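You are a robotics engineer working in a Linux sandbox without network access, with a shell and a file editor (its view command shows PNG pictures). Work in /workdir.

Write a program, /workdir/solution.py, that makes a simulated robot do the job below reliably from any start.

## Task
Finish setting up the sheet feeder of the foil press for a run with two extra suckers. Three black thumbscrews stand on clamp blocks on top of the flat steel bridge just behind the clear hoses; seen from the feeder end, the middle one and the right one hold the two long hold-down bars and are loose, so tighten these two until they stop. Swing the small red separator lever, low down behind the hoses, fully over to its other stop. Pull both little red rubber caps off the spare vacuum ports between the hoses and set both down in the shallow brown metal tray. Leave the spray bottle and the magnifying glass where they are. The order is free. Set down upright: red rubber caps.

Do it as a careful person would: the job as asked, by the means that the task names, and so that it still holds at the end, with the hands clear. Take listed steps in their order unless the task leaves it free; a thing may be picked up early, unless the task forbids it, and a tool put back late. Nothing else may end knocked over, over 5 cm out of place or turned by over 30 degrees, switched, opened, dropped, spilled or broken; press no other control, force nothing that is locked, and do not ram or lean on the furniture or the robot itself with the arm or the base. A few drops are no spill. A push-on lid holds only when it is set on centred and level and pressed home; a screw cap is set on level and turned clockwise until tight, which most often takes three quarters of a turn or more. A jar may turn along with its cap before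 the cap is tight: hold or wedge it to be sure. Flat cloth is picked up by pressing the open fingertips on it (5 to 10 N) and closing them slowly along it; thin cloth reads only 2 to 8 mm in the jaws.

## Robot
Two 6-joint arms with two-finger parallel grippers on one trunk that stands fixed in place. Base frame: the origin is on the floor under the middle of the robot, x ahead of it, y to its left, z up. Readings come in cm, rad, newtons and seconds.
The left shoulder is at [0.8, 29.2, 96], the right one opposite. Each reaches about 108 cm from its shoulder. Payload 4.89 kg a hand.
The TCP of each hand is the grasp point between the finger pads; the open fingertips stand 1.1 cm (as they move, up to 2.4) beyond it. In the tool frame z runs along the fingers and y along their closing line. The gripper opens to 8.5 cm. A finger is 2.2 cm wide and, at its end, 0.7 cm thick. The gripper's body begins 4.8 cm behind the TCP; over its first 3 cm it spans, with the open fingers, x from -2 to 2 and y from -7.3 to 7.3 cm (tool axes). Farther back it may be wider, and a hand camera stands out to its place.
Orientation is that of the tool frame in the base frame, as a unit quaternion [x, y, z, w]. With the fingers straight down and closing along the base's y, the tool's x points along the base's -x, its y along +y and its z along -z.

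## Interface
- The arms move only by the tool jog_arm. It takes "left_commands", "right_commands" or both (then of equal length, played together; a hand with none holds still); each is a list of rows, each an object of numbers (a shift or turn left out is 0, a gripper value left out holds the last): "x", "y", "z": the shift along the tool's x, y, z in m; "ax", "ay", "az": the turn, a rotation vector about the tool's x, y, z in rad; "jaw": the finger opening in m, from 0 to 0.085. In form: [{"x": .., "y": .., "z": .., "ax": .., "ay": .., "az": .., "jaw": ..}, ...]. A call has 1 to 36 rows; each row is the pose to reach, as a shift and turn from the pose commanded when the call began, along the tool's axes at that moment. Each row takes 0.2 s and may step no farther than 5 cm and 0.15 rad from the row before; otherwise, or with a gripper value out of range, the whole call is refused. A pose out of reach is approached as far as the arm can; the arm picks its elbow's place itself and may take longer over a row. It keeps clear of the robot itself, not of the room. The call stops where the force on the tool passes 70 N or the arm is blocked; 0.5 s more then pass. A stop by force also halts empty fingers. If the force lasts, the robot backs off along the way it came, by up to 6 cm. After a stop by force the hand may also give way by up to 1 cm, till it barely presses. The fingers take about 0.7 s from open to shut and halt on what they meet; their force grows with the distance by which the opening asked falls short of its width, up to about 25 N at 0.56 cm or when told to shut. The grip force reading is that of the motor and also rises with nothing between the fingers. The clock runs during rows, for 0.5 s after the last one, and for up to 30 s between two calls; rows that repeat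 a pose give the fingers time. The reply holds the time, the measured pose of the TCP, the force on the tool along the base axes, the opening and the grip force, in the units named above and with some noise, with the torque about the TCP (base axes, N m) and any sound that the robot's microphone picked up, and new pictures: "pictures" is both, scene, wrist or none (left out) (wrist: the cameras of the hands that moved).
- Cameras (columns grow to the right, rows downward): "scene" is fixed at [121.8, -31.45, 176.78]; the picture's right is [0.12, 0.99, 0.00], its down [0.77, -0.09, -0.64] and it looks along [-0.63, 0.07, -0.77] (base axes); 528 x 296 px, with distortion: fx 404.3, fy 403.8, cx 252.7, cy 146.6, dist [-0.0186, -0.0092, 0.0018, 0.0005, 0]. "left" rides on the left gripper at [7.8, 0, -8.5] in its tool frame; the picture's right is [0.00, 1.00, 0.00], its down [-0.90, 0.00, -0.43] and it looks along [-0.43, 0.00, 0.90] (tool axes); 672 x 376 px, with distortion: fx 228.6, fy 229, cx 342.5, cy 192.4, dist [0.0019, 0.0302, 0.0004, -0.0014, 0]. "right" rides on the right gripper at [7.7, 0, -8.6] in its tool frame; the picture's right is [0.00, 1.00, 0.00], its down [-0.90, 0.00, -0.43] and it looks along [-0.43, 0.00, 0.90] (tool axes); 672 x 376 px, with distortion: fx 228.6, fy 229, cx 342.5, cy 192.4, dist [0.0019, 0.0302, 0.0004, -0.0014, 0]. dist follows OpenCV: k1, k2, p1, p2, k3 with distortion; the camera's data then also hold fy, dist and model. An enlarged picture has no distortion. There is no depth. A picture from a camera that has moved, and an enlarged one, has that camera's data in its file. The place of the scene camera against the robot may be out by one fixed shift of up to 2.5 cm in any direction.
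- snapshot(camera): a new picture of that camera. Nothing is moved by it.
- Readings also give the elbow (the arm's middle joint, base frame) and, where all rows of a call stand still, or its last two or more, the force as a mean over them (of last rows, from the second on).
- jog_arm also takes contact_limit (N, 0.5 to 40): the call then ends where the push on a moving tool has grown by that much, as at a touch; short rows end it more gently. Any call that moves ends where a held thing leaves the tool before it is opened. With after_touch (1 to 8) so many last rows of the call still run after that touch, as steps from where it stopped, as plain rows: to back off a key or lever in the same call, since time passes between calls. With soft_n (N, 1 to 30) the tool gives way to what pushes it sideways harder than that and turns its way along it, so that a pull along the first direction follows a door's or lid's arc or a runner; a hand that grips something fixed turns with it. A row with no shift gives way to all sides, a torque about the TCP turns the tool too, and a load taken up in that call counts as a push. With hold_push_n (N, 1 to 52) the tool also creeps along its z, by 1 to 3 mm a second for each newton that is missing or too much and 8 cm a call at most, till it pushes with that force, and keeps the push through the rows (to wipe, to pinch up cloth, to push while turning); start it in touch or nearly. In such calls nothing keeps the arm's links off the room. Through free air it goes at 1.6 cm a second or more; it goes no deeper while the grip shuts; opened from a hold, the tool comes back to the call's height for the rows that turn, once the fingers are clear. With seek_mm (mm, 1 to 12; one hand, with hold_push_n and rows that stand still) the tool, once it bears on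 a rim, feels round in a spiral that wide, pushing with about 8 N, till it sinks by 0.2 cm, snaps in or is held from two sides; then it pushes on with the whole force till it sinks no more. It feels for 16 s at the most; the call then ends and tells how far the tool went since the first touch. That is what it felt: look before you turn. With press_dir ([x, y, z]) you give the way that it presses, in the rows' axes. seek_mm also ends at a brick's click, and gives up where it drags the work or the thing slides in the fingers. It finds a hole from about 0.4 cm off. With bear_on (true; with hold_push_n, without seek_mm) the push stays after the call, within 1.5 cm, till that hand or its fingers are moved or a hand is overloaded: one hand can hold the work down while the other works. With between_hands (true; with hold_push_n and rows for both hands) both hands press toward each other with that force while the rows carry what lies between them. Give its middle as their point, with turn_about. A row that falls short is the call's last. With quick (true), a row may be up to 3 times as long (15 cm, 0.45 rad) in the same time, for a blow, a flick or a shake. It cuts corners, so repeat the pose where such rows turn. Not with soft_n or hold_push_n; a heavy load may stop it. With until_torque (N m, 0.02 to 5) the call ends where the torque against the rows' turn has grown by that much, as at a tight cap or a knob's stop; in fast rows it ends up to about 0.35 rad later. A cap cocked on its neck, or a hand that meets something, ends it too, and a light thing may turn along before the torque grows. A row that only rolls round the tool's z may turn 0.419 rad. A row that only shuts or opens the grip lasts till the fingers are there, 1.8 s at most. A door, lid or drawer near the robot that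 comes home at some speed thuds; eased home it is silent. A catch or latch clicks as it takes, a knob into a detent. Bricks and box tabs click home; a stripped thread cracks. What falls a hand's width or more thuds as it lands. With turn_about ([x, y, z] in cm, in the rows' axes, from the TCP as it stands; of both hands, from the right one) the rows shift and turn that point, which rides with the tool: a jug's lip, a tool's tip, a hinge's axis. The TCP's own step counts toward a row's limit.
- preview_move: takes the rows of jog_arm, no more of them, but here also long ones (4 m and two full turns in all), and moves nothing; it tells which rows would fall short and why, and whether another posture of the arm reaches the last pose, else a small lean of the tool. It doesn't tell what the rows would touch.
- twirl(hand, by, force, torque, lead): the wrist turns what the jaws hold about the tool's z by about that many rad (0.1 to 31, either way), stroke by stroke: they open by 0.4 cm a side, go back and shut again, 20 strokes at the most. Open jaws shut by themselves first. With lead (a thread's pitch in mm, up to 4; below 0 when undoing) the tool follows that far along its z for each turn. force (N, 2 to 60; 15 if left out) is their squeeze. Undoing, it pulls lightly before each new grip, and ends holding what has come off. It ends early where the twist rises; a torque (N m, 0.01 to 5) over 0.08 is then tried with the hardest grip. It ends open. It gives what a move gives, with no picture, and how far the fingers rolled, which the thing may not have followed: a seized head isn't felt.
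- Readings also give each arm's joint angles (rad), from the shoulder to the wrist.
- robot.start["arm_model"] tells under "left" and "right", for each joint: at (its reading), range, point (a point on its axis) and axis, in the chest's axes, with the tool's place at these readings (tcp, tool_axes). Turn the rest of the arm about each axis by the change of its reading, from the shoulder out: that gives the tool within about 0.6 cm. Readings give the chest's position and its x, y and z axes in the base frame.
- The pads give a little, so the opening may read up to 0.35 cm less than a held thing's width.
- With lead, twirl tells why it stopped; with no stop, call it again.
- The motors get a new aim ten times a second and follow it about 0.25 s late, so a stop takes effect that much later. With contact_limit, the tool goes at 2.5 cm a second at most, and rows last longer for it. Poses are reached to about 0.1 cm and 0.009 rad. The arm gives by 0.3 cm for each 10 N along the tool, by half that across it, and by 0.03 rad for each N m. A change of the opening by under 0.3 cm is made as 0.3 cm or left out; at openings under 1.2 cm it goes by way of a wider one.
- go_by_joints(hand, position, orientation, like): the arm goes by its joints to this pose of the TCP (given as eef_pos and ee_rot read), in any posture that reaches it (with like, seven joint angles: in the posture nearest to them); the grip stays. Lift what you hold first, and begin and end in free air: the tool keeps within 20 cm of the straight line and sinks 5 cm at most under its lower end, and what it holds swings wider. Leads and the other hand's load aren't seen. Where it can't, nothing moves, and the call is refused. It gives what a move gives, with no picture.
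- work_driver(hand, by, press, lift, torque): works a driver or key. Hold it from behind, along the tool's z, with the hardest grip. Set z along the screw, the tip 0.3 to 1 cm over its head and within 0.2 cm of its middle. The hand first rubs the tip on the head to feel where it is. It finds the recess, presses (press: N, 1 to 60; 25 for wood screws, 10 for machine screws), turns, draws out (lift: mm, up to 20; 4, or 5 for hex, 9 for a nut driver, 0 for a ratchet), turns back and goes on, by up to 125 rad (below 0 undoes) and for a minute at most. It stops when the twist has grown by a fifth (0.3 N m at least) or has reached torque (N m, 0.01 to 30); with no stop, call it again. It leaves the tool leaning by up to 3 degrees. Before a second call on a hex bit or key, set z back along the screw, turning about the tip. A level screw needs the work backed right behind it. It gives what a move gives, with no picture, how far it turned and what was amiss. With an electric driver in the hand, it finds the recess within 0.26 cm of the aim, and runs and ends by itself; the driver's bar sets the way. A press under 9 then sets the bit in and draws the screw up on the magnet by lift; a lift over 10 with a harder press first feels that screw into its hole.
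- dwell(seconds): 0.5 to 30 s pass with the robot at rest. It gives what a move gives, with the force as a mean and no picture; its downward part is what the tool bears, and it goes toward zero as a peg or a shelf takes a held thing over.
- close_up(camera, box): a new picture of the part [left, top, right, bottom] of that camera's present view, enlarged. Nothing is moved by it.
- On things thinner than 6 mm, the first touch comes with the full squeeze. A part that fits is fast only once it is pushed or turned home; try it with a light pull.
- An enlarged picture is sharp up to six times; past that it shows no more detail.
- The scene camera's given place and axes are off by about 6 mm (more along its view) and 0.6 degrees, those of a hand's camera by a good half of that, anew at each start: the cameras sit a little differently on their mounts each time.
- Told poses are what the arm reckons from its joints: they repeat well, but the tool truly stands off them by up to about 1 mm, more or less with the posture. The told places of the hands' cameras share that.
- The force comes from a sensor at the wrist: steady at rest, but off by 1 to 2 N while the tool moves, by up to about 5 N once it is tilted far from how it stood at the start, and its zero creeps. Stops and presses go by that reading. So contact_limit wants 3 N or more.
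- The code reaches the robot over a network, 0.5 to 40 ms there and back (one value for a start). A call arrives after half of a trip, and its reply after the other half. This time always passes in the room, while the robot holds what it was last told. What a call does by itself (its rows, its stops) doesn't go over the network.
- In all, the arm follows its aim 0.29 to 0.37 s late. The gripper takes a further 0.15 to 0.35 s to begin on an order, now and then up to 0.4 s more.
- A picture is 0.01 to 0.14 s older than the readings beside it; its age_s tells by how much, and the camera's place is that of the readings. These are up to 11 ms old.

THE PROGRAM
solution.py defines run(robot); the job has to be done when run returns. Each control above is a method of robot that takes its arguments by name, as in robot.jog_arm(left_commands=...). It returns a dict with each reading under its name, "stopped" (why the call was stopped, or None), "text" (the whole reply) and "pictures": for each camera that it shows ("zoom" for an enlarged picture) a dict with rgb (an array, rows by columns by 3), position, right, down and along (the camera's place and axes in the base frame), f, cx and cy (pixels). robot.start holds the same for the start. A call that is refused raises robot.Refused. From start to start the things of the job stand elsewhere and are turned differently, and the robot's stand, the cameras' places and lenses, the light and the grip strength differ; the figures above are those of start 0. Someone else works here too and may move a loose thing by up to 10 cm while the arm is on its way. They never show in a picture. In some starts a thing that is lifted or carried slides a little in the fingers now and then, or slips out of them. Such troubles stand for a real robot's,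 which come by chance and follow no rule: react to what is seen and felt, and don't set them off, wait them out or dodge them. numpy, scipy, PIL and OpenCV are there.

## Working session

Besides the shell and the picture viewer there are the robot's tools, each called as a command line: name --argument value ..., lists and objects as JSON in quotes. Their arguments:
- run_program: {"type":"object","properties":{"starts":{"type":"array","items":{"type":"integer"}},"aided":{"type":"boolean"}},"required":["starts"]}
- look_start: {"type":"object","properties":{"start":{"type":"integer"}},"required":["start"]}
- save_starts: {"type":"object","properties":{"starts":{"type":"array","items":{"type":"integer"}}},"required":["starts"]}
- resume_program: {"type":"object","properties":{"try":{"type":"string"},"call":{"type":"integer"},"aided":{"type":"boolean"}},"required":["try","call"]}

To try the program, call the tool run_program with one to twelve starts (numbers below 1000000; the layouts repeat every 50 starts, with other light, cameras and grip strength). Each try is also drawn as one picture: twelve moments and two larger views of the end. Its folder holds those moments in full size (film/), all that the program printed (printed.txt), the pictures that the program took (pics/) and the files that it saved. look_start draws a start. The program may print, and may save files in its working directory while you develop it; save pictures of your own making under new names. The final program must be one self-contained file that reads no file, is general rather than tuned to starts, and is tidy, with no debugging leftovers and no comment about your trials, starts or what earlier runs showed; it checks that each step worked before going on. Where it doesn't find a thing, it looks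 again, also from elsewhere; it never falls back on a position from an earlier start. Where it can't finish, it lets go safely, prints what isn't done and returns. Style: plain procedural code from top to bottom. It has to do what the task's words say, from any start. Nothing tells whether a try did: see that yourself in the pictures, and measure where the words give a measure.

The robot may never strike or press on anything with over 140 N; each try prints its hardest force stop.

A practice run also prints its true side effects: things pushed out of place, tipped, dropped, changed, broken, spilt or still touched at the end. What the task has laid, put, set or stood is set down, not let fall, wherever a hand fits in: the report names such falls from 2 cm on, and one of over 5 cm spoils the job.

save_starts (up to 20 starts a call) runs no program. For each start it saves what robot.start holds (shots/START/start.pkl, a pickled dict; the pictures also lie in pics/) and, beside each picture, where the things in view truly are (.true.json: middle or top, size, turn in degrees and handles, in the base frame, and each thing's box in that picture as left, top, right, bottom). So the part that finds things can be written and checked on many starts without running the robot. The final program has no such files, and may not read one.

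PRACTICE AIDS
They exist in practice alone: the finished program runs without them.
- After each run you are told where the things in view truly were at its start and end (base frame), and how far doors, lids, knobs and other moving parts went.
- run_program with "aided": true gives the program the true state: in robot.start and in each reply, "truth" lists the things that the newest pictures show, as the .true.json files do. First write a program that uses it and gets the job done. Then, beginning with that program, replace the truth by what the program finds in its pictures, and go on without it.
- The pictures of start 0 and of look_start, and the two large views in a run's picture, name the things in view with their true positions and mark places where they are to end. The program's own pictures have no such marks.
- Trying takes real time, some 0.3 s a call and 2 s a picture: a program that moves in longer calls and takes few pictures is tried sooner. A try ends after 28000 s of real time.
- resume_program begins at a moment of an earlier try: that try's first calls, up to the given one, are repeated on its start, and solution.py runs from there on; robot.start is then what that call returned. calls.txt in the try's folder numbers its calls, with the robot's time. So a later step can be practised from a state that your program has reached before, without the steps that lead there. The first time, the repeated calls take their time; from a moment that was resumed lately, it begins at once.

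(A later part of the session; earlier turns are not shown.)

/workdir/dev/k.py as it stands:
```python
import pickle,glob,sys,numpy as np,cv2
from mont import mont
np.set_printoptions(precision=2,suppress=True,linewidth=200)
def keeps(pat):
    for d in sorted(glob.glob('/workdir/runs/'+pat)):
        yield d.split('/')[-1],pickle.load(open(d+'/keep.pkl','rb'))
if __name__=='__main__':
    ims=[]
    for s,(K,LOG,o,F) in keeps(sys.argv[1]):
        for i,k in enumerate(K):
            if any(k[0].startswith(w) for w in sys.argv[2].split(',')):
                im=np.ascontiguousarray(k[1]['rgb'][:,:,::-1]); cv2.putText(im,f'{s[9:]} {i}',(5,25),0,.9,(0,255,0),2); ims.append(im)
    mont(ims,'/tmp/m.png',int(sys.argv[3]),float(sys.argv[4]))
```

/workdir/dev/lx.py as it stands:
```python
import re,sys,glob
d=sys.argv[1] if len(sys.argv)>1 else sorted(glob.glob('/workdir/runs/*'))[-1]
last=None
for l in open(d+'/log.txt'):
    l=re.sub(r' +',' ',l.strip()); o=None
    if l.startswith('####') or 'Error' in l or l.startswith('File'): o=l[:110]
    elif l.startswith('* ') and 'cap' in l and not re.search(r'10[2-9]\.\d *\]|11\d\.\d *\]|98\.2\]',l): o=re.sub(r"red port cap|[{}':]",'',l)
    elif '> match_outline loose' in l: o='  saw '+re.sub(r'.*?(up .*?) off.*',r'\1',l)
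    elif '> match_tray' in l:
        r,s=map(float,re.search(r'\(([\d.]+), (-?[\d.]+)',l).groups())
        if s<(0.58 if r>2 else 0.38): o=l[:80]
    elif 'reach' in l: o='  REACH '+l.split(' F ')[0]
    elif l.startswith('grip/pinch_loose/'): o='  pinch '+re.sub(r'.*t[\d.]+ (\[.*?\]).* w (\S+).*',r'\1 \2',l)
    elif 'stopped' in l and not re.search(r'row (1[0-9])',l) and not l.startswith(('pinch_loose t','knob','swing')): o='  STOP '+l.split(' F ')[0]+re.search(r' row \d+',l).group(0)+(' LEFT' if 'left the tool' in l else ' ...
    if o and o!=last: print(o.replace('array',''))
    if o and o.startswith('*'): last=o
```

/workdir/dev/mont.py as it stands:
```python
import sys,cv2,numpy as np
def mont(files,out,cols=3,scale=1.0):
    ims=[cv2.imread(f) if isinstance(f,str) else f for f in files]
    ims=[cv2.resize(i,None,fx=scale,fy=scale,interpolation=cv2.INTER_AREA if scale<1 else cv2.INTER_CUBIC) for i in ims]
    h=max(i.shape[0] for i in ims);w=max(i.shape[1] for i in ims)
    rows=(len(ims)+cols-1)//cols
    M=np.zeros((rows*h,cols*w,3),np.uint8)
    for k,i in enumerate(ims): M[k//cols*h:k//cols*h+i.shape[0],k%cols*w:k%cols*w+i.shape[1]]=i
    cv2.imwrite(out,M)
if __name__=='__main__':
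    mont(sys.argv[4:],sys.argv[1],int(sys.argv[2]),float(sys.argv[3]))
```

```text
truly, at the end (base frame, cm): near left bar thumbscrew middle [89.6, 6.0, 96.8], turned to -0.0 degrees (shut 0.0, open 120.0); red separator lever middle [81.9, -5.5, 92.2], turned to 40.0 degrees (shut 0.0, open 40.0); near right bar thumbscrew middle [89.6, -4.5, 96.9], turned to 0.0 degrees (shut 0.0, open 120.0); right red port cap middle [60.7, -27.3, 100.2], turned 179.0 degrees; shallow parts tray top [59.0, -26.0, 99.4], turned -90.0 degrees; left red port cap middle [58.2, -24.4, 100.2], turned 163.0 degrees; spray bottle middle [42.4, -33.8, 101.5], turned -126.0 degrees; magnifying glass middle [44.0, -57.0, 88.9], turned -85.0 degrees; spray bottle trigger middle [44.6, -30.9, 110.5], turned to -0.0 degrees (shut 0.0, open 20.0); shallow parts tray middle [59.0, -26.0, 99.7], turned -90.0 degrees; main vacuum hose middle [78.9, -19.5, 101.3]; right sucker hose middle [75.6, -7.9, 101.6]; middle sucker hose middle [75.7, 2.7, 102.2]; air blast knob middle [80.0, -32.9, 94.2], turned to 0.0 degrees (shut -120.0, open 120.0); sheet gap knob middle [89.0, -21.2, 97.3], turned to 0.0 degrees (shut 0.0, open 180.0); left sucker hose middle [75.7, 12.6, 101.2]
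truly, parts that move: near left bar thumbscrew turns from 0 (shut) to 120 (open) degrees: 60 at the start, -0 to 60 on the way, -0 at the end; red separator lever turns from 0 (shut) to 40 (open) degrees: 0 at the start, 0 to 40 on the way, 40 at the end; near right bar thumbscrew turns from 0 (shut) to 120 (open) degrees: 60 at the start, -0 to 60.1 on the way, 0 at the end; spray bottle trigger turns from 0 (shut) to 20 (open) degrees: -0 at the start, -0 to -0 on the way, -0 at the end; air blast knob turns from -120 (shut) to 120 (open) degrees: 0 at the start, 0 to 0 on the way, 0 at the end; sucker carriage slides from 0 (shut) to 50 (open) mm: -0 at the start, -0 to -0 on the way, -0 at the end; sucker bar slides from 0 (shut) to 8 (open) mm: -0.2 at the start, -0.2 to -0.2 on the way, -0.2 at the end; pile table slides from 0 (shut) to -100 (open) mm: -0 at the start, -0 to -0 on the way, -0 at the end
All done.

start 4163: the program ran to its end; ended at 237 s after 133 calls; force stops 0; side effects: none; picture: runs/032_start4163/film.png
truly, at the start (base frame, cm): near left bar thumbscrew middle [89.6, 6.0, 96.8], turned to 60.0 degrees (shut 0.0, open 120.0); red separator lever middle [81.0, -5.5, 92.6], turned to 0.0 degrees (shut 0.0, open 40.0); near right bar thumbscrew middle [89.6, -4.5, 96.9], turned to 60.0 degrees (shut 0.0, open 120.0); shallow parts tray top [59.0, -26.0, 99.4], turned -90.0 degrees; left red port cap middle [74.0, 7.4, 98.2], turned -91.0 degrees; spray bottle middle [42.8, -33.2, 101.5], turned 60.0 degrees; magnifying glass middle [42.8, -68.9, 88.9], turned -78.0 degrees; spray bottle trigger middle [40.9, -36.4, 110.5], turned to -0.0 degrees (shut 0.0, open 20.0); shallow parts tray middle [59.0, -26.0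, 99.7], turned -90.0 degrees; right sucker hose middle [75.6, -7.9, 101.6]; main vacuum hose middle [78.9, -19.5, 101.3]; middle sucker hose middle [75.7, 2.7, 102.2]; air blast knob middle [80.0, -32.9, 94.2], turned to 0.0 degrees (shut -120.0, open 120.0); ruler middle [68.0, -40.0, 88.1], turned -1.0 degrees; left sucker hose middle [75.7, 12.6, 101.2]; blank cream card middle [69.4, 1.0, 87.0], its own corners [[58.9, 15.9, 87.0], [58.9, -13.8, 87.0], [79.9, -13.8, 87.0], [79.9, 15.9, 87.0]], 100% lying open
truly, at the end (base frame, cm): near left bar thumbscrew middle [89.6, 6.0, 96.8], turned to -0.0 degrees (shut 0.0, open 120.0); red separator lever middle [81.9, -5.5, 92.2], turned to 40.0 degrees (shut 0.0, open 40.0); near right bar thumbscrew middle [89.6, -4.5, 96.9], turned to -0.0 degrees (shut 0.0, open 120.0); right red port cap middle [60.7, -27.4, 100.2], turned 180.0 degrees; shallow parts tray top [59.0, -26.0, 99.4], turned -90.0 degrees; left red port cap middle [58.2, -24.4, 100.2], turned 160.0 degrees; spray bottle middle [42.8, -33.2, 101.5], turned 60.0 degrees; magnifying glass middle [42.8, -68.9, 88.9], turned -78.0 degrees; shallow parts tray middle [59.0, -26.0, 99.7], turned -90.0 degrees; spray bottle trigger middle [40.9, -36.4, 110.5], turned to -0.0 degrees (shut 0.0, open 20.0); main vacuum hose middle [78.9, -19.5, 101.3]; right sucker hose middle [75.6, -7.9, 101.6]; middle sucker hose middle [75.7, 2.7, 102.2]; air blast knob middle [80.0, -32.9, 94.2], turned to 0.0 degrees (shut -120.0, open 120.0); sheet gap knob middle [89.0, -21.2, 97.3], turned to 0.0 degrees (shut 0.0, open 180.0); left sucker hose middle [75.7, 12.6, 101.2]
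truly, parts that move: near left bar thumbscrew turns from 0 (shut) to 120 (open) degrees: 60 at the start, -0 to 60 on the way, -0 at the end; red separator lever turns from 0 (shut) to 40 (open) degrees: 0 at the start, 0 to 40 on the way, 40 at the end; near right bar thumbscrew turns from 0 (shut) to 120 (open) degrees: 60 at the start, -0 to 60.1 on the way, -0 at the end; spray bottle trigger turns from 0 (shut) to 20 (open) degrees: -0 at the start, -0 to -0 on the way, -0 at the end; air blast knob turns from -120 (shut) to 120 (open) degrees: 0 at the start, 0 to 0 on the way, 0 at the end; sucker carriage slides from 0 (shut) to 50 (open) mm: -0 at the start, -0 to -0 on the way, -0 at the end; sucker bar slides from 0 (shut) to 8 (open) mm: -0.2 at the start, -0.2 to -0.2 on the way, -0.2 at the end; pile table slides from 0 (shut) to -100 (open) mm: -0 at the start, -0 to -0 on the way, -0 at the end
All done.

start 4219: the program ran to its end; ended at 238 s after 137 calls; force stops 0; side effects: none; picture: runs/032_start4219/film.png
truly, at the start (base frame, cm): near left bar thumbscrew middle [89.6, 6.0, 96.8], turned to 60.0 degrees (shut 0.0, open 120.0); red separator lever middle [81.0, -5.5, 92.6], turned to 0.0 degrees (shut 0.0, open 40.0); near right bar thumbscrew middle [89.6, -4.5, 96.9], turned to 60.0 degrees (shut 0.0, open 120.0); right red port cap middle [74.0, 0.2, 98.2], turned -91.0 degrees; shallow parts tray top [59.0, -26.0, 99.4], turned -90.0 degrees; left red port cap middle [74.0, 7.4, 98.2], turned -91.0 degrees; spray bottle middle [44.3, -33.3, 101.5], turned -171.0 degrees; magnifying glass middle [41.9, -57.6, 88.9], turned 91.0 degrees; spray bottle trigger middle [48.0, -32.7, 110.5], turned to -0.0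 degrees (shut 0.0, open 20.0); shallow parts tray middle [59.0, -26.0, 99.7], turned -90.0 degrees; left sucker hose middle [75.7, 12.6, 101.2]; right sucker hose middle [75.6, -7.9, 101.6]; main vacuum hose middle [78.9, -19.5, 101.3]; middle sucker hose middle [75.7, 2.7, 102.2]; grey sensor cable middle [81.5, 19.8, 99.1]; blue suction knob middle [87.3, 32.0, 107.2], turned to 0.0 degrees (shut -120.0, open 120.0)
truly, at the end (base frame, cm): near left bar thumbscrew middle [89.6, 6.0, 96.8], turned to -0.0 degrees (shut 0.0, open 120.0); red separator lever middle [81.9, -5.5, 92.2], turned to 40.0 degrees (shut 0.0, open 40.0); near right bar thumbscrew middle [89.6, -4.5, 96.9], turned to -0.0 degrees (shut 0.0, open 120.0); right red port cap middle [60.8, -27.2, 100.2], turned 180.0 degrees; shallow parts tray top [59.0, -26.0, 99.4], turned -90.0 degrees; left red port cap middle [58.3, -23.9, 100.3], turned 161.0 degrees; spray bottle middle [44.3, -33.3, 101.5], turned -171.0 degrees; magnifying glass middle [41.9, -57.6, 88.9], turned 91.0 degrees; spray bottle trigger middle [48.0, -32.7, 110.5], turned to -0.0 degrees (shut 0.0, open 20.0); shallow parts tray middle [59.0, -26.0, 99.7], turned -90.0 degrees; main vacuum hose middle [78.9, -19.5, 101.3]; right sucker hose middle [75.6, -7.9, 101.6]; middle sucker hose middle [75.7, 2.7, 102.2]; air blast knob middle [80.0, -32.9, 94.2], turned to 0.0 degrees (shut -120.0, open 120.0); sheet gap knob middle [89.0, -21.2, 97.3], turned to 0.0 degrees (shut 0.0, open 180.0); left sucker hose middle [75.7, 12.6, 101.2]
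truly, parts that move: near left bar thumbscrew turns from 0 (shut) to 120 (open) degrees: 60 at the start, -0 to 60.3 on the way, -0 at the end; red separator lever turns from 0 (shut) to 40 (open) degrees: 0 at the start, 0 to 40 on the way, 40 at the end; near right bar thumbscrew turns from 0 (shut) to 120 (open) degrees: 60 at the start, -0 to 61 on the way, -0 at the end; spray bottle trigger turns from 0 (shut) to 20 (open) degrees: -0 at the start, -0 to -0 on the way, -0 at the end; blue suction knob turns from -120 (shut) to 120 (open) degrees: 0 at the start, 0 to 0 on the way, 0 at the end; sucker carriage slides from 0 (shut) to 50 (open) mm: -0 at the start, -0 to -0 on the way, -0 at the end; sucker bar slides from 0 (shut) to 8 (open) mm: -0.2 at the start, -0.2 to -0.2 on the way, -0.2 at the end; pile table slides from 0 (shut) to -100 (open) mm: -0 at the start, -0 to -0 on the way, -0 at the end
All done.

start 4270: the program ran to its end; ended at 282 s after 174 calls; force stops 0; side effects: port left/cap was dropped, not set down; left red port cap was let fall 14 cm into its place; picture: runs/032_start4270/film.png
truly, at the start (base frame, cm): near left bar thumbscrew middle [89.6, 6.0, 96.8], turned to 60.0 degrees (shut 0.0, open 120.0); red separator lever middle [81.0, -5.5, 92.6], turned to 0.0 degrees (shut 0.0, open 40.0); near right bar thumbscrew middle [89.6, -4.5, 96.9], turned to 60.0 degrees (shut 0.0, open 120.0); right red port cap middle [74.0, 0.3, 98.2], turned -91.0 degrees; shallow parts tray top [59.0, -26.0, 99.4], turned -90.0 degrees; spray bottle middle [41.4, -44.9, 101.5], turned -70.0 degrees; magnifying glass middle [43.7, -63.8, 88.9], turned 93.0 degrees; spray bottle trigger middle [40.1, -41.4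, 110.5], turned to -0.0 degrees (shut 0.0, open 20.0); shallow parts tray middle [59.0, -26.0, 99.7], turned -90.0 degrees; left sucker hose middle [75.7, 12.6, 101.2]; middle sucker hose middle [75.7, 2.7, 102.2]
truly, at the end (base frame, cm): near left bar thumbscrew middle [89.6, 6.0, 96.8], turned to -0.0 degrees (shut 0.0, open 120.0); red separator lever middle [81.9, -5.5, 92.2], turned to 40.0 degrees (shut 0.0, open 40.0); near right bar thumbscrew middle [89.6, -4.5, 96.9], turned to -0.0 degrees (shut 0.0, open 120.0); right red port cap middle [60.8, -27.2, 100.2], turned 179.0 degrees; shallow parts tray top [59.0, -26.0, 99.4], turned -90.0 degrees; spray bottle middle [41.4, -44.9, 101.5], turned -70.0 degrees; magnifying glass middle [43.7, -63.8, 88.9], turned 93.0 degrees; middle sucker hose middle [75.7, 2.7, 102.2]; right sucker hose middle [75.6, -7.9, 101.6]; left sucker hose middle [75.7, 12.6, 101.2]; spray bottle trigger middle [40.1, -41.4, 110.5], turned to -0.0 degrees (shut 0.0, open 20.0); main vacuum hose middle [78.9, -19.4, 101.3]; grey sensor cable middle [81.5, 19.7, 99.1]; sucker carriage middle [75.2, 1.6, 90.2], slid to -0.0 (shut 0.0, open 5.0); sucker bar middle [74.8, 0.3, 89.8], slid to -0.02 (shut 0.0, open 0.8); middle strap thumbscrew middle [92.0, 0.5, 93.8], turned to 0.0 degrees (shut 0.0, open 120.0)
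truly, parts that move: near left bar thumbscrew turns from 0 (shut) to 120 (open) degrees: 60 at the start, -0 to 60 on the way, -0 at the end; red separator lever turns from 0 (shut) to 40 (open) degrees: 0 at the start, 0 to 40 on the way, 40 at the end; near right bar thumbscrew turns from 0 (shut) to 120 (open) degrees: 60 at the start, -0 to 60 on the way, -0 at the end; spray bottle trigger turns from 0 (shut) to 20 (open) degrees: -0 at the start, -0 to -0 on the way, -0 at the end; sucker carriage slides from 0 (shut) to 50 (open) mm: -0 at the start, -0 to -0 on the way, -0 at the end; sucker bar slides from 0 (shut) to 8 (open) mm: -0.2 at the start, -0.2 to -0.2 on the way, -0.2 at the end; pile table slides from 0 (shut) to -100 (open) mm: -0 at the start, -0 to -0 on the way, -0 at the end; middle strap thumbscrew turns from 0 (shut) to 120 (open) degrees: 0 at the start, 0 to 0 on the way, 0 at the end
Not done: stand both caps in the tray

start 4300: the program ran to its end; ended at 234 s after 133 calls; force stops 0; side effects: none; picture: runs/032_start4300/film.png
truly, at the start (base frame, cm): near left bar thumbscrew middle [89.6, 1.0, 96.8], turned to 60.0 degrees (shut 0.0, open 120.0); red separator lever middle [81.0, -10.5, 92.6], turned to 0.0 degrees (shut 0.0, open 40.0); near right bar thumbscrew middle [89.6, -9.5, 96.9], turned to 60.0 degrees (shut 0.0, open 120.0); right red port cap middle [74.0, -4.8, 98.2], turned -91.0 degrees; shallow parts tray top [59.0, -31.0, 99.4], turned -90.0 degrees; left red port cap middle [74.0, 2.4, 98.2], turned -91.0 degrees; spray bottle middle [43.6, -45.5, 101.5], turned 5.0 degrees; magnifying glass middle [44.0, -62.0, 88.9], turned -85.0 degrees; spray bottle trigger middle [40.0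, -45.8, 110.5], turned to -0.0 degrees (shut 0.0, open 20.0); shallow parts tray middle [59.0, -31.0, 99.7], turned -90.0 degrees; main vacuum hose middle [78.9, -24.5, 101.3]; right sucker hose middle [75.6, -12.9, 101.6]; left sucker hose middle [75.7, 7.6, 101.2]; ruler middle [68.0, -45.0, 88.1], turned -1.0 degrees; middle sucker hose middle [75.7, -2.3, 102.2]; air blast knob middle [80.0, -37.9, 94.2], turned to 0.0 degrees (shut -120.0, open 120.0)
truly, at the end (base frame, cm): near left bar thumbscrew middle [89.6, 1.0, 96.8], turned to -0.0 degrees (shut 0.0, open 120.0); red separator lever middle [81.9, -10.5, 92.2], turned to 40.0 degrees (shut 0.0, open 40.0); near right bar thumbscrew middle [89.6, -9.5, 96.9], turned to -0.0 degrees (shut 0.0, open 120.0); right red port cap middle [60.5, -32.1, 100.2], turned 180.0 degrees; shallow parts tray top [59.0, -31.0, 99.4], turned -90.0 degrees; left red port cap middle [57.9, -29.0, 100.3], turned 162.0 degrees; spray bottle middle [43.6, -45.5, 101.5], turned 5.0 degrees; magnifying glass middle [44.0, -62.0, 88.9], turned -85.0 degrees; shallow parts tray middle [59.0, -31.0, 99.7], turned -90.0 degrees; spray bottle trigger middle [40.0, -45.8, 110.5], turned to -0.0 degrees (shut 0.0, open 20.0); main vacuum hose middle [78.9, -24.5, 101.3]; right sucker hose middle [75.6, -12.9, 101.6]; middle sucker hose middle [75.7, -2.3, 102.2]; air blast knob middle [80.0, -37.9, 94.2], turned to 0.0 degrees (shut -120.0, open 120.0); sheet gap knob middle [89.0, -26.2, 97.3], turned to 0.0 degrees (shut 0.0, open 180.0); ruler middle [68.0, -45.0, 88.1], turned -1.0 degrees
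truly, parts that move: near left bar thumbscrew turns from 0 (shut) to 120 (open) degrees: 60 at the start, -0 to 60 on the way, -0 at the end; red separator lever turns from 0 (shut) to 40 (open) degrees: 0 at the start, 0 to 40 on the way, 40 at the end; near right bar thumbscrew turns from 0 (shut) to 120 (open) degrees: 60 at the start, -0 to 60.5 on the way, -0 at the end; spray bottle trigger turns from 0 (shut) to 20 (open) degrees: -0 at the start, -0 to -0 on the way, -0 at the end; air blast knob turns from -120 (shut) to 120 (open) degrees: 0 at the start, 0 to 0 on the way, 0 at the end; sucker carriage slides from 0 (shut) to 50 (open) mm: -0 at the start, -0 to -0 on the way, -0 at the end; sucker bar slides from 0 (shut) to 8 (open) mm: -0.2 at the start, -0.2 to -0.2 on the way, -0.2 at the end; pile table slides from 0 (shut) to -100 (open) mm: -0 at the start, -0 to -0 on the way, -0 at the end
All done.

start 4351: the program ran to its end; ended at 236 s after 133 calls; force stops 0; side effects: none; picture: runs/032_start4351/film.png
truly, at the start (base frame, cm): near left bar thumbscrew middle [55.6, 71.1, 96.8], turned to 60.0 degrees (shut 0.0, open 120.0); red separator lever middle [57.6, 56.9, 92.6], turned to 0.0 degrees (shut 0.0, open 40.0); near right bar thumbscrew middle [63.0, 63.7, 96.9], turned to 60.0 degrees (shut 0.0, open 120.0); right red port cap middle [48.6, 56.1, 98.2], turned -46.0 degrees; shallow parts tray top [56.6, 26.9, 99.4], turned -45.0 degrees; left red port cap middle [43.6, 61.1, 98.2], turned -46.0 degrees; spray bottle middle [52.6, 7.8, 101.5], turned 48.0 degrees; magnifying glass middle [67.9, -5.6, 88.9], turned -40.0 degrees; spray bottle trigger middle [50.1, 5.0, 110.5], turned to -0.0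 degrees (shut 0.0, open 20.0); middle sucker hose middle [48.0, 59.0, 102.2]; right sucker hose middle [55.4, 51.4, 101.6]; left sucker hose middle [41.1, 66.0, 101.2]; main vacuum hose middle [66.0, 45.6, 101.3]; sucker carriage middle [48.5, 57.9, 90.2], slid to -0.0 (shut 0.0, open 5.0); sucker bar middle [49.2, 56.6, 89.8], slid to -0.02 (shut 0.0, open 0.8); grey sensor cable middle [40.0, 75.2, 99.1]
truly, at the end (base frame, cm): near left bar thumbscrew middle [55.6, 71.1, 96.8], turned to -0.0 degrees (shut 0.0, open 120.0); red separator lever middle [58.3, 57.6, 92.2], turned to 40.0 degrees (shut 0.0, open 40.0); near right bar thumbscrew middle [63.0, 63.7, 96.9], turned to -0.0 degrees (shut 0.0, open 120.0); right red port cap middle [58.5, 27.1, 100.2], turned -134.0 degrees; shallow parts tray top [56.6, 26.9, 99.4], turned -45.0 degrees; left red port cap middle [54.6, 27.5, 100.3], turned -153.0 degrees; spray bottle middle [52.6, 7.8, 101.5], turned 48.0 degrees; magnifying glass middle [67.9, -5.6, 88.9], turned -40.0 degrees; shallow parts tray middle [56.6, 26.9, 99.7], turned -45.0 degrees; main vacuum hose middle [66.0, 45.6, 101.3]; right sucker hose middle [55.4, 51.4, 101.6]; spray bottle trigger middle [50.1, 5.0, 110.5], turned to -0.0 degrees (shut 0.0, open 20.0); middle sucker hose middle [48.0, 59.0, 102.2]; air blast knob middle [76.2, 36.9, 94.2], turned to 0.0 degrees (shut -120.0, open 120.0); sheet gap knob middle [74.4, 51.5, 97.3], turned to 0.0 degrees (shut 0.0, open 180.0); left sucker hose middle [41.1, 66.0, 101.2]
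truly, parts that move: near left bar thumbscrew turns from 0 (shut) to 120 (open) degrees: 60 at the start, -0 to 60 on the way, -0 at the end; red separator lever turns from 0 (shut) to 40 (open) degrees: 0 at the start, 0 to 40 on the way, 40 at the end; near right bar thumbscrew turns from 0 (shut) to 120 (open) degrees: 60 at the start, -0 to 60 on the way, -0 at the end; spray bottle trigger turns from 0 (shut) to 20 (open) degrees: -0 at the start, -0 to -0 on the way, -0 at the end; sucker carriage slides from 0 (shut) to 50 (open) mm: -0 at the start, -0 to -0 on the way, -0 at the end; sucker bar slides from 0 (shut) to 8 (open) mm: -0.2 at the start, -0.2 to -0.2 on the way, -0.2 at the end; pile table slides from 0 (shut) to -100 (open) mm: -0 at the start, -0 to -0 on the way, -0 at the end; middle strap thumbscrew turns from 0 (shut) to 120 (open) degrees: 0 at the start, 0 to 0 on the way, 0 at the end
All done.

start 4404: the program ran to its end; ended at 224 s after 133 calls; force stops 0; side effects: none; picture: runs/032_start4404/film.png
truly, at the start (base frame, cm): near left bar thumbscrew middle [59.1, 74.7, 96.8], turned to 60.0 degrees (shut 0.0, open 120.0); red separator lever middle [61.1, 60.5, 92.6], turned to 0.0 degrees (shut 0.0, open 40.0); near right bar thumbscrew middle [66.5, 67.3, 96.9], turned to 60.0 degrees (shut 0.0, open 120.0); right red port cap middle [52.2, 59.6, 98.2], turned -46.0 degrees; shallow parts tray top [60.1, 30.4, 99.4], turned -45.0 degrees; left red port cap middle [47.1, 64.7, 98.2], turned -46.0 degrees; spray bottle middle [52.0, 12.5, 101.5], turned 135.0 degrees; magnifying glass middle [67.9, -0.3, 88.9], turned -40.0 degrees; spray bottle trigger middle [54.6, 9.9, 110.5], turned to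 -0.0 degrees (shut 0.0, open 20.0); blue suction knob middle [39.0, 91.5, 107.2], turned to 0.0 degrees (shut -120.0, open 120.0); grey sensor cable middle [43.6, 78.7, 99.1]; left sucker hose middle [44.6, 69.5, 101.2]; shallow parts tray middle [60.1, 30.4, 99.7], turned -45.0 degrees; spare clamp thumbscrew middle [50.5, 83.3, 96.9], turned to 0.0 degrees (shut 0.0, open 120.0); middle sucker hose middle [51.6, 62.5, 102.2]; spare bridge clamp middle [51.1, 83.2, 94.2], slid to 0.0 (shut 0.0, open 2.0)
truly, at the end (base frame, cm): near left bar thumbscrew middle [59.1, 74.7, 96.8], turned to -0.0 degrees (shut 0.0, open 120.0); red separator lever middle [61.8, 61.2, 92.2], turned to 40.0 degrees (shut 0.0, open 40.0); near right bar thumbscrew middle [66.5, 67.3, 96.9], turned to -0.0 degrees (shut 0.0, open 120.0); right red port cap middle [62.2, 30.8, 100.2], turned -134.0 degrees; shallow parts tray top [60.1, 30.4, 99.4], turned -45.0 degrees; left red port cap middle [58.1, 31.1, 100.3], turned -153.0 degrees; spray bottle middle [52.0, 12.5, 101.5], turned 135.0 degrees; magnifying glass middle [67.9, -0.3, 88.9], turned -40.0 degrees; shallow parts tray middle [60.1, 30.4, 99.7], turned -45.0 degrees; main vacuum hose middle [69.6, 49.2, 101.3]; right sucker hose middle [59.0, 55.0, 101.6]; spray bottle trigger middle [54.6, 9.9, 110.5], turned to -0.0 degrees (shut 0.0, open 20.0); middle sucker hose middle [51.6, 62.5, 102.2]; air blast knob middle [79.8, 40.4, 94.2], turned to 0.0 degrees (shut -120.0, open 120.0); sheet gap knob middle [77.9, 55.1, 97.3], turned to 0.0 degrees (shut 0.0, open 180.0); left sucker hose middle [44.6, 69.5, 101.2]
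truly, parts that move: near left bar thumbscrew turns from 0 (shut) to 120 (open) degrees: 60 at the start, -0 to 60 on the way, -0 at the end; red separator lever turns from 0 (shut) to 40 (open) degrees: 0 at the start, 0 to 40 on the way, 40 at the end; near right bar thumbscrew turns from 0 (shut) to 120 (open) degrees: 60 at the start, -0 to 60 on the way, -0 at the end; spray bottle trigger turns from 0 (shut) to 20 (open) degrees: -0 at the start, -0 to -0 on the way, -0 at the end; blue suction knob turns from -120 (shut) to 120 (open) degrees: 0 at the start, 0 to 0 on the way, 0 at the end; spare clamp thumbscrew turns from 0 (shut) to 120 (open) degrees: 0 at the start, 0 to 0 on the way, 0 at the end; spare bridge clamp slides from 0 (shut) to 20 (open) mm: 0 at the start, 0 to 0 on the way, 0 at the end; sucker carriage slides from 0 (shut) to 50 (open) mm: -0 at the start, -0 to -0 on the way, -0 at the end
All done.

start 4456: the program ran to its end; ended at 223 s after 133 calls; force stops 0; side effects: none; picture: runs/032_start4456/film.png
truly, at the start (base frame, cm): near left bar thumbscrew middle [62.6, 71.1, 96.8], turned to 60.0 degrees (shut 0.0, open 120.0); red separator lever middle [64.7, 57.0, 92.6], turned to 0.0 degrees (shut 0.0, open 40.0); near right bar thumbscrew middle [70.1, 63.7, 96.9], turned to 60.0 degrees (shut 0.0, open 120.0); right red port cap middle [55.7, 56.1, 98.2], turned -46.0 degrees; shallow parts tray top [63.6, 26.9, 99.4], turned -45.0 degrees; left red port cap middle [50.7, 61.1, 98.2], turned -46.0 degrees; spray bottle middle [61.6, 6.6, 101.5], turned 15.0 degrees; magnifying glass middle [75.0, -5.6, 88.9], turned -40.0 degrees; spray bottle trigger middle [58.0, 5.6, 110.5], turned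 to -0.0 degrees (shut 0.0, open 20.0); blue suction knob middle [42.6, 88.0, 107.2], turned to 0.0 degrees (shut -120.0, open 120.0); grey sensor cable middle [47.1, 75.2, 99.1]; left sucker hose middle [48.2, 66.0, 101.2]; spare clamp thumbscrew middle [54.0, 79.8, 96.9], turned to 0.0 degrees (shut 0.0, open 120.0); shallow parts tray middle [63.6, 26.9, 99.7], turned -45.0 degrees
truly, at the end (base frame, cm): near left bar thumbscrew middle [62.6, 71.1, 96.8], turned to -0.0 degrees (shut 0.0, open 120.0); red separator lever middle [65.3, 57.6, 92.2], turned to 40.0 degrees (shut 0.0, open 40.0); near right bar thumbscrew middle [70.1, 63.7, 96.9], turned to -0.0 degrees (shut 0.0, open 120.0); right red port cap middle [65.6, 26.9, 100.2], turned -132.0 degrees; shallow parts tray top [63.6, 26.9, 99.4], turned -45.0 degrees; left red port cap middle [61.5, 27.3, 100.2], turned -154.0 degrees; spray bottle middle [61.6, 6.6, 101.5], turned 15.0 degrees; magnifying glass middle [75.0, -5.6, 88.9], turned -40.0 degrees; shallow parts tray middle [63.6, 26.9, 99.7], turned -45.0 degrees; main vacuum hose middle [73.1, 45.6, 101.3]; right sucker hose middle [62.5, 51.4, 101.6]; spray bottle trigger middle [58.0, 5.6, 110.5], turned to -0.0 degrees (shut 0.0, open 20.0); middle sucker hose middle [55.1, 59.0, 102.2]; air blast knob middle [83.3, 36.9, 94.2], turned to 0.0 degrees (shut -120.0, open 120.0); sheet gap knob middle [81.5, 51.5, 97.3], turned to 0.0 degrees (shut 0.0, open 180.0); left sucker hose middle [48.2, 66.0, 101.2]
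truly, parts that move: near left bar thumbscrew turns from 0 (shut) to 120 (open) degrees: 60 at the start, -0 to 60 on the way, -0 at the end; red separator lever turns from 0 (shut) to 40 (open) degrees: 0 at the start, 0 to 40 on the way, 40 at the end; near right bar thumbscrew turns from 0 (shut) to 120 (open) degrees: 60 at the start, -0 to 60 on the way, -0 at the end; spray bottle trigger turns from 0 (shut) to 20 (open) degrees: -0 at the start, -0 to -0 on the way, -0 at the end; blue suction knob turns from -120 (shut) to 120 (open) degrees: 0 at the start, 0 to 0 on the way, 0 at the end; spare clamp thumbscrew turns from 0 (shut) to 120 (open) degrees: 0 at the start, 0 to 0 on the way, 0 at the end; sucker carriage slides from 0 (shut) to 50 (open) mm: -0 at the start, -0 to -0 on the way, -0 at the end; sucker bar slides from 0 (shut) to 8 (open) mm: -0.2 at the start, -0.2 to -0.2 on the way, -0.2 at the end
All done.

start 4512: the program ran to its end; ended at 233 s after 133 calls; force stops 0; side effects: none; picture: runs/032_start4512/film.png
truly, at the start (base frame, cm): near left bar thumbscrew middle [89.6, 6.0, 96.8], turned to 60.0 degrees (shut 0.0, open 120.0); red separator lever middle [81.0, -5.5, 92.6], turned to 0.0 degrees (shut 0.0, open 40.0); near right bar thumbscrew middle [89.6, -4.5, 96.9], turned to 60.0 degrees (shut 0.0, open 120.0); right red port cap middle [74.0, 0.2, 98.2], turned -91.0 degrees; shallow parts tray top [59.0, -26.0, 99.4], turned -90.0 degrees; spray bottle middle [43.6, -36.1, 101.5], turned 176.0 degrees; magnifying glass middle [42.3, -71.1, 88.9], turned 90.0 degrees; spray bottle trigger middle [47.3, -36.4, 110.5], turned to -0.0 degrees (shut 0.0, open 20.0); left sucker hose middle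 [75.7, 12.6, 101.2]; shallow parts tray middle [59.0, -26.0, 99.7], turned -90.0 degrees; middle sucker hose middle [75.7, 2.7, 102.2]; right sucker hose middle [75.6, -7.9, 101.6]; grey sensor cable middle [81.5, 19.8, 99.1]
truly, at the end (base frame, cm): near left bar thumbscrew middle [89.6, 6.0, 96.8], turned to 0.0 degrees (shut 0.0, open 120.0); red separator lever middle [81.9, -5.5, 92.2], turned to 40.0 degrees (shut 0.0, open 40.0); near right bar thumbscrew middle [89.6, -4.5, 96.9], turned to 0.0 degrees (shut 0.0, open 120.0); right red port cap middle [60.8, -26.9, 100.2], turned 180.0 degrees; shallow parts tray top [59.0, -26.0, 99.4], turned -90.0 degrees; left red port cap middle [58.3, -23.8, 100.3], turned 160.0 degrees; spray bottle middle [43.6, -36.1, 101.5], turned 176.0 degrees; magnifying glass middle [42.3, -71.1, 88.9], turned 90.0 degrees; spray bottle trigger middle [47.3, -36.4, 110.5], turned to -0.0 degrees (shut 0.0, open 20.0); shallow parts tray middle [59.0, -26.0, 99.7], turned -90.0 degrees; main vacuum hose middle [78.9, -19.5, 101.3]; right sucker hose middle [75.6, -7.9, 101.6]; middle sucker hose middle [75.7, 2.7, 102.2]; air blast knob middle [80.0, -32.9, 94.2], turned to 0.0 degrees (shut -120.0, open 120.0); sheet gap knob middle [89.0, -21.2, 97.3], turned to 0.0 degrees (shut 0.0, open 180.0); left sucker hose middle [75.7, 12.6, 101.2]
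truly, parts that move: near left bar thumbscrew turns from 0 (shut) to 120 (open) degrees: 60 at the start, -0 to 60.2 on the way, 0 at the end; red separator lever turns from 0 (shut) to 40 (open) degrees: 0 at the start, 0 to 40 on the way, 40 at the end; near right bar thumbscrew turns from 0 (shut) to 120 (open) degrees: 60 at the start, -0 to 60.9 on the way, 0 at the end; spray bottle trigger turns from 0 (shut) to 20 (open) degrees: -0 at the start, -0 to -0 on the way, -0 at the end; sucker carriage slides from 0 (shut) to 50 (open) mm: -0 at the start, -0 to -0 on the way, -0 at the end; sucker bar slides from 0 (shut) to 8 (open) mm: -0.2 at the start, -0.2 to -0.2 on the way, -0.2 at the end; pile table slides from 0 (shut) to -100 (open) mm: -0 at the start, -0 to -0 on the way, -0 at the end; middle strap thumbscrew turns from 0 (shut) to 120 (open) degrees: 0 at the start, 0 to 0 on the way, 0 at the end
All done.
```

```bash
cd /workdir/dev; python lx.py ../runs/032_start4270; grep -n "pull_cap\|clear_of\|put_in\|fetch\|pinch" ../runs/032_start4270/log.txt | cut -c1-220 | sed -n 1,70p; python k.py 032_start4270 "look/look_down/fetch,zoom enlarge/loose" 3 0.75
```

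```text
  saw up 0.77 lie 0.40 flip 0.39 at [-28.76 -22.76 99.9 ] #0 0.77
  STOP clear_of_hoses/pull_cap t197.1 [-24.96 -5.65 104.27] row 7 LEFT
  saw up 0.77 lie 0.40 flip 0.39 at [-28.77 -22.73 99.9 ] #0 0.77
  saw up 0.75 lie 0.43 flip 0.39 at [-28.8 -22.81 99.9 ] #0 0.75
  saw up 0.75 lie 0.46 flip 0.38 at [-28.72 -22.77 99.9 ] #0 0.75
  saw up 0.74 lie 0.47 flip 0.43 at [-28.85 -22.76 99.9 ] #0 0.74
  saw up 0.63 lie 0.45 flip 0.40 at [-23. -1.29 87.5 ] #0 0.63
  pinch [-24.23 -1.27 89.63] 1.47
  pinch [-24.23 -1.27 89.63] 1.2
  pinch [-24.23 -1.27 89.63] 1.09
  STOP clear_of_hoses/fetch_from_pile/set t249.6 [-24.81 -8.98 104.44] row 7 LEFT
  saw up 0.77 lie 0.40 flip 0.39 at [-28.78 -22.73 99.9 ] #0 0.77
  saw up 0.75 lie 0.43 flip 0.39 at [-28.79 -22.78 99.9 ] #0 0.75
  saw up 0.75 lie 0.46 flip 0.38 at [-28.76 -22.76 99.9 ] #0 0.75
  saw up 0.74 lie 0.47 flip 0.43 at [-28.88 -22.77 99.9 ] #0 0.74
93:go_over_pile/pull_cap t136.7 [-26.1   -3.02 113.91] F [-0.8 -0.4 -0.1] T [ 0.06 -0.09  0.03] w 2.0 0.1
94:pull_cap             t138.4 [-23.13   4.76 104.3 ] F [-1.7 -0.4 -0.6] T [ 0.06 -0.14  0.06] w 1.73 0.1
95:sight_from/pull_cap  t139.6 [-21.1    4.72 100.37] F [-2.7  0.2 -0.8] T [-0.01 -0.15 -0.02] w 1.73 0.0
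96:  > match_outline sight/sight_from/pull_cap at [-15.58   4.77  98.21] #0 0.71 off [-0.09 -0.08] 0.0s
98:pull_cap             t141.8 [-20.44   4.78 100.26] F [-2.5  0.1 -1.1] T [-0.01 -0.16 -0.03] w 1.73 0.0
99:pull_cap             t144.2 [-16.96   4.75  99.73] F [-2.6  1.1 -1.9] T [-0.1  -0.28 -0.15] w 1.73 0.0
100:pull_cap             t145.9 [-16.94   4.75  99.73] F [-2.8  1.1 -2. ] T [-0.09 -0.3  -0.15] w 1.41 0.1
101:grip/pull_cap        t147.4 [-16.94   4.76  99.73] F [-2.5  1.7 -1.7] T [-0.07 -0.25 -0.13] w 1.04 25.3 heard: pop
102:pull_cap             t149.6 [-17.51   4.77 101.17] F [-2.4  0.4 -2.2] T [-0.03 -0.29 -0.06] w 1.04 24.3
103:pull_cap             t151.1 [-21.46   4.76 101.21] F [-1.7  0.8 -0.7] T [-0.05 -0.06 -0.11] w 1.04 25.1
104:clear_of_hoses/pull_cap t152.7 [-25.04   3.75 103.67] F [-1.5 -0.5 -0.8] T [ 0.08 -0.15  0.04] w 1.04 24.6
105:clear_of_hoses/pull_cap t154.9 [-24.84  -9.02 104.45] F [-0.6  0.2 -1.5] T [-0.1  -0.06  0.03] w 1.04 25.1
106:put_in_tray          t156.9 [-29.   -23.   105.08] F [-0.9 -0.2  0. ] T [-0.   -0.1   0.04] w 1.04 24.6
108:put_in_tray          t159.6 [-28.87 -21.85 103.56] F [-1.1  1.5 -1.1] T [-0.33 -0.08  0.12] w 1.04 24.7
109:put_in_tray          t163.9 [-28.86 -21.85 102.14] F [-1.9  1.3 -0.3] T [-0.36 -0.17  0.2 ] w 1.04 25.3 stopped in row 19 (left hand): the force on the tool changed by as much as was asked; the 
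110:grip/put_in_tray     t165.4 [-28.86 -21.84 102.14] F [-2.   1.7 -1.4] T [-0.39 -0.18  0.2 ] w 2.24 0.1
111:put_in_tray          t166.8 [-28.87 -21.84 105.12] F [-1.1  1.4 -1.8] T [-0.39 -0.09  0.1 ] w 2.24 0.1
117:go_over_pile/pull_cap t179.0 [-25.96  -2.95 114.04] F [-0.3 -0.8 -0.1] T [ 0.12 -0.03  0.01] w 2.24 0.1
118:pull_cap             t180.7 [-22.69   9.9  104.51] F [-1.6 -0.7 -0.1] T [ 0.1  -0.1   0.04] w 1.84 0.0
119:sight_from/pull_cap  t181.9 [-20.7   10.52 100.6 ] F [-3.1 -0.6 -0.1] T [ 0.05 -0.11 -0.03] w 1.84 0.0
120:  > match_outline sight/sight_from/pull_cap at [-15.59  11.89  98.21] #0 0.73 off [-0.11 -0.05] 0.0s
122:pull_cap             t184.1 [-20.29  10.75 100.27] F [-2.  -0.6 -0.8] T [ 0.07 -0.12  0.  ] w 1.84 0.1
123:pull_cap             t186.5 [-17.08  11.82  99.71] F [-4.7 -0.4 -0.6] T [ 0.05 -0.21 -0.09] w 1.84 0.0
124:pull_cap             t187.6 [-16.97  11.6   99.75] F [-4.2  2.1 -0.4] T [ 0.04 -0.17 -0.13] w 1.36 0.3
125:grip/pull_cap        t189.5 [-17.    11.73  99.75] F [-4.4  4.5 -0.7] T [ 0.14 -0.12 -0.02] w 1.09 24.7
126:pull_cap             t191.9 [-17.43  11.5  101.17] F [-1.2 -1.5 -3. ] T [ 0.09 -0.12 -0.02] w 1.09 24.7 heard: pop
127:pull_cap             t193.4 [-21.27  10.41 101.2 ] F [-2.1 -0.8 -1.3] T [ 0.11 -0.16  0.01] w 1.09 24.3
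128:clear_of_hoses/pull_cap t195.2 [-25.06   9.35 103.65] F [-0.6 -0.2 -0.4] T [ 0.05 -0.01  0.02] w 1.09 24.4
129:clear_of_hoses/pull_cap t197.1 [-24.96  -5.65 104.27] F [-0.8  0.9 -1. ] T [-0.16 -0.05 -0.01] w 0.0 19.7 heard: thud stopped in row 7 (left hand): the held thing left the tool; the commanded pose is now the 
130:grip/put_in_tray     t198.8 [-24.97  -5.68 104.25] F [-0.9  1.  -0.9] T [-0.17 -0.07  0.  ] w 2.21 0.1
131:put_in_tray          t200.2 [-24.91  -5.58 107.27] F [-1.1  0.5 -0.8] T [-0.11 -0.12  0.01] w 2.21 0.0
146:go_over_pile/fetch_from_pile t219.9 [-26.07  -2.97 113.99] F [-0.1 -0.8  0.1] T [ 0.13 -0.    0.02] w 2.21 0.1
147:look_down/fetch_from_pile t222.8 [-23.24   9.   114.3 ] F [-0.4 -1.4 -0.5] T [ 0.16 -0.07  0.  ] w 2.21 0.1
148:  > match_outline loose_caps/fetch_from_pile up 0.63 lie 0.45 flip 0.40 at [-23.    -1.29  87.5 ] #0 0.63 off [0.05 0.03] 0.6s
150:fetch_from_pile/settle_caps t227.2 [-26.96  -1.28 114.01] F [-0.4 -0.9  0. ] T [ 0.14 -0.04  0.03] w 2.21 0.1
151:pinch_loose/fetch_from_pile t228.8 [-26.05  -1.28 102.54] F [-0.8 -0.7  0.3] T [ 0.1  -0.08  0.03] w 2.48 0.0
152:pinch_loose/fetch_from_pile/settle t234.5 [-24.35  -1.25  90.47] F [-0.9 -0.8  0.8] T [ 0.12 -0.08  0.03] w 2.48 0.1
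153:pinch_loose/fetch_from_pile/settle t237.4 [-24.2   -1.26  89.54] F [-0.3 -0.4  1.5] T [ 0.08 -0.02  0.02] w 2.48 0.4 stopped in row 12 (left hand): the force on the tool changed by as much as was asked; the 
154:pinch_loose/fetch_from_pile/settle t238.9 [-24.23  -1.27  89.63] F [-0.2 -0.8  0.6] T [0.12 0.01 0.02] w 1.89 0.1
155:grip/pinch_loose/fetch_from_pile/s t240.4 [-24.23  -1.27  89.63] F [-0.  -0.7  0.4] T [0.11 0.03 0.03] w 1.47 0.0
156:grip/pinch_loose/fetch_from_pile/s t241.4 [-24.23  -1.27  89.63] F [-0.4 -0.9  0.8] T [ 0.15 -0.02  0.03] w 1.2 0.0
157:grip/pinch_loose/fetch_from_pile/s t242.9 [-24.23  -1.27  89.63] F [-0.3 -0.9  0.6] T [0.13 0.01 0.03] w 1.09 24.3
158:pinch_loose/fetch_from_pile/settle t246.3 [-26.07  -1.23 102.54] F [-0.1 -0.8 -0.3] T [ 0.12 -0.    0.01] w 1.04 24.7
159:clear_of_hoses/fetch_from_pile/set t247.6 [-25.06  -2.24 103.71] F [-1.3 -0.1 -1.2] T [ 0.03 -0.17  0.01] w 1.04 24.8
160:clear_of_hoses/fetch_from_pile/set t249.6 [-24.81  -8.98 104.44] F [-0.7  0.2 -0.3] T [-0.07 -0.03  0.03] w 0.0 20.2 heard: thud, thud stopped in row 7 (left hand): the held thing left the tool; the commanded pose is
161:grip/put_in_tray/fetch_from_pile/s t251.0 [-24.81  -8.98 104.43] F [-0.7  0.3 -0.5] T [-0.1  -0.04  0.03] w 2.21 0.1
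162:put_in_tray/fetch_from_pile t252.5 [-24.81  -8.99 107.42] F [-0.3  0.8 -0.7] T [-0.14 -0.01 -0.02] w 2.21 0.0
177:go_over_pile/fetch_from_pile t272.2 [-26.01  -2.92 113.95] F [-0.7 -0.9  0.5] T [ 0.14 -0.06  0.02] w 2.21 0.1
178:look_down/fetch_from_pile t275.1 [-23.18   9.06 114.23] F [-0.4 -0.9 -0.1] T [ 0.1  -0.07  0.  ] w 2.21 0.1
180:look_down/fetch_from_pile t277.3 [-30.4   11.97 112.29] F [ 0.4 -0.9  0.4] T [0.13 0.05 0.  ] w 2.21 0.1
182:look_down/fetch_from_pile t279.6 [-18.44   5.99 117.26] F [ 0.2 -0.5 -0.6] T [0.04 0.03 0.  ] w 2.21 0.1
```

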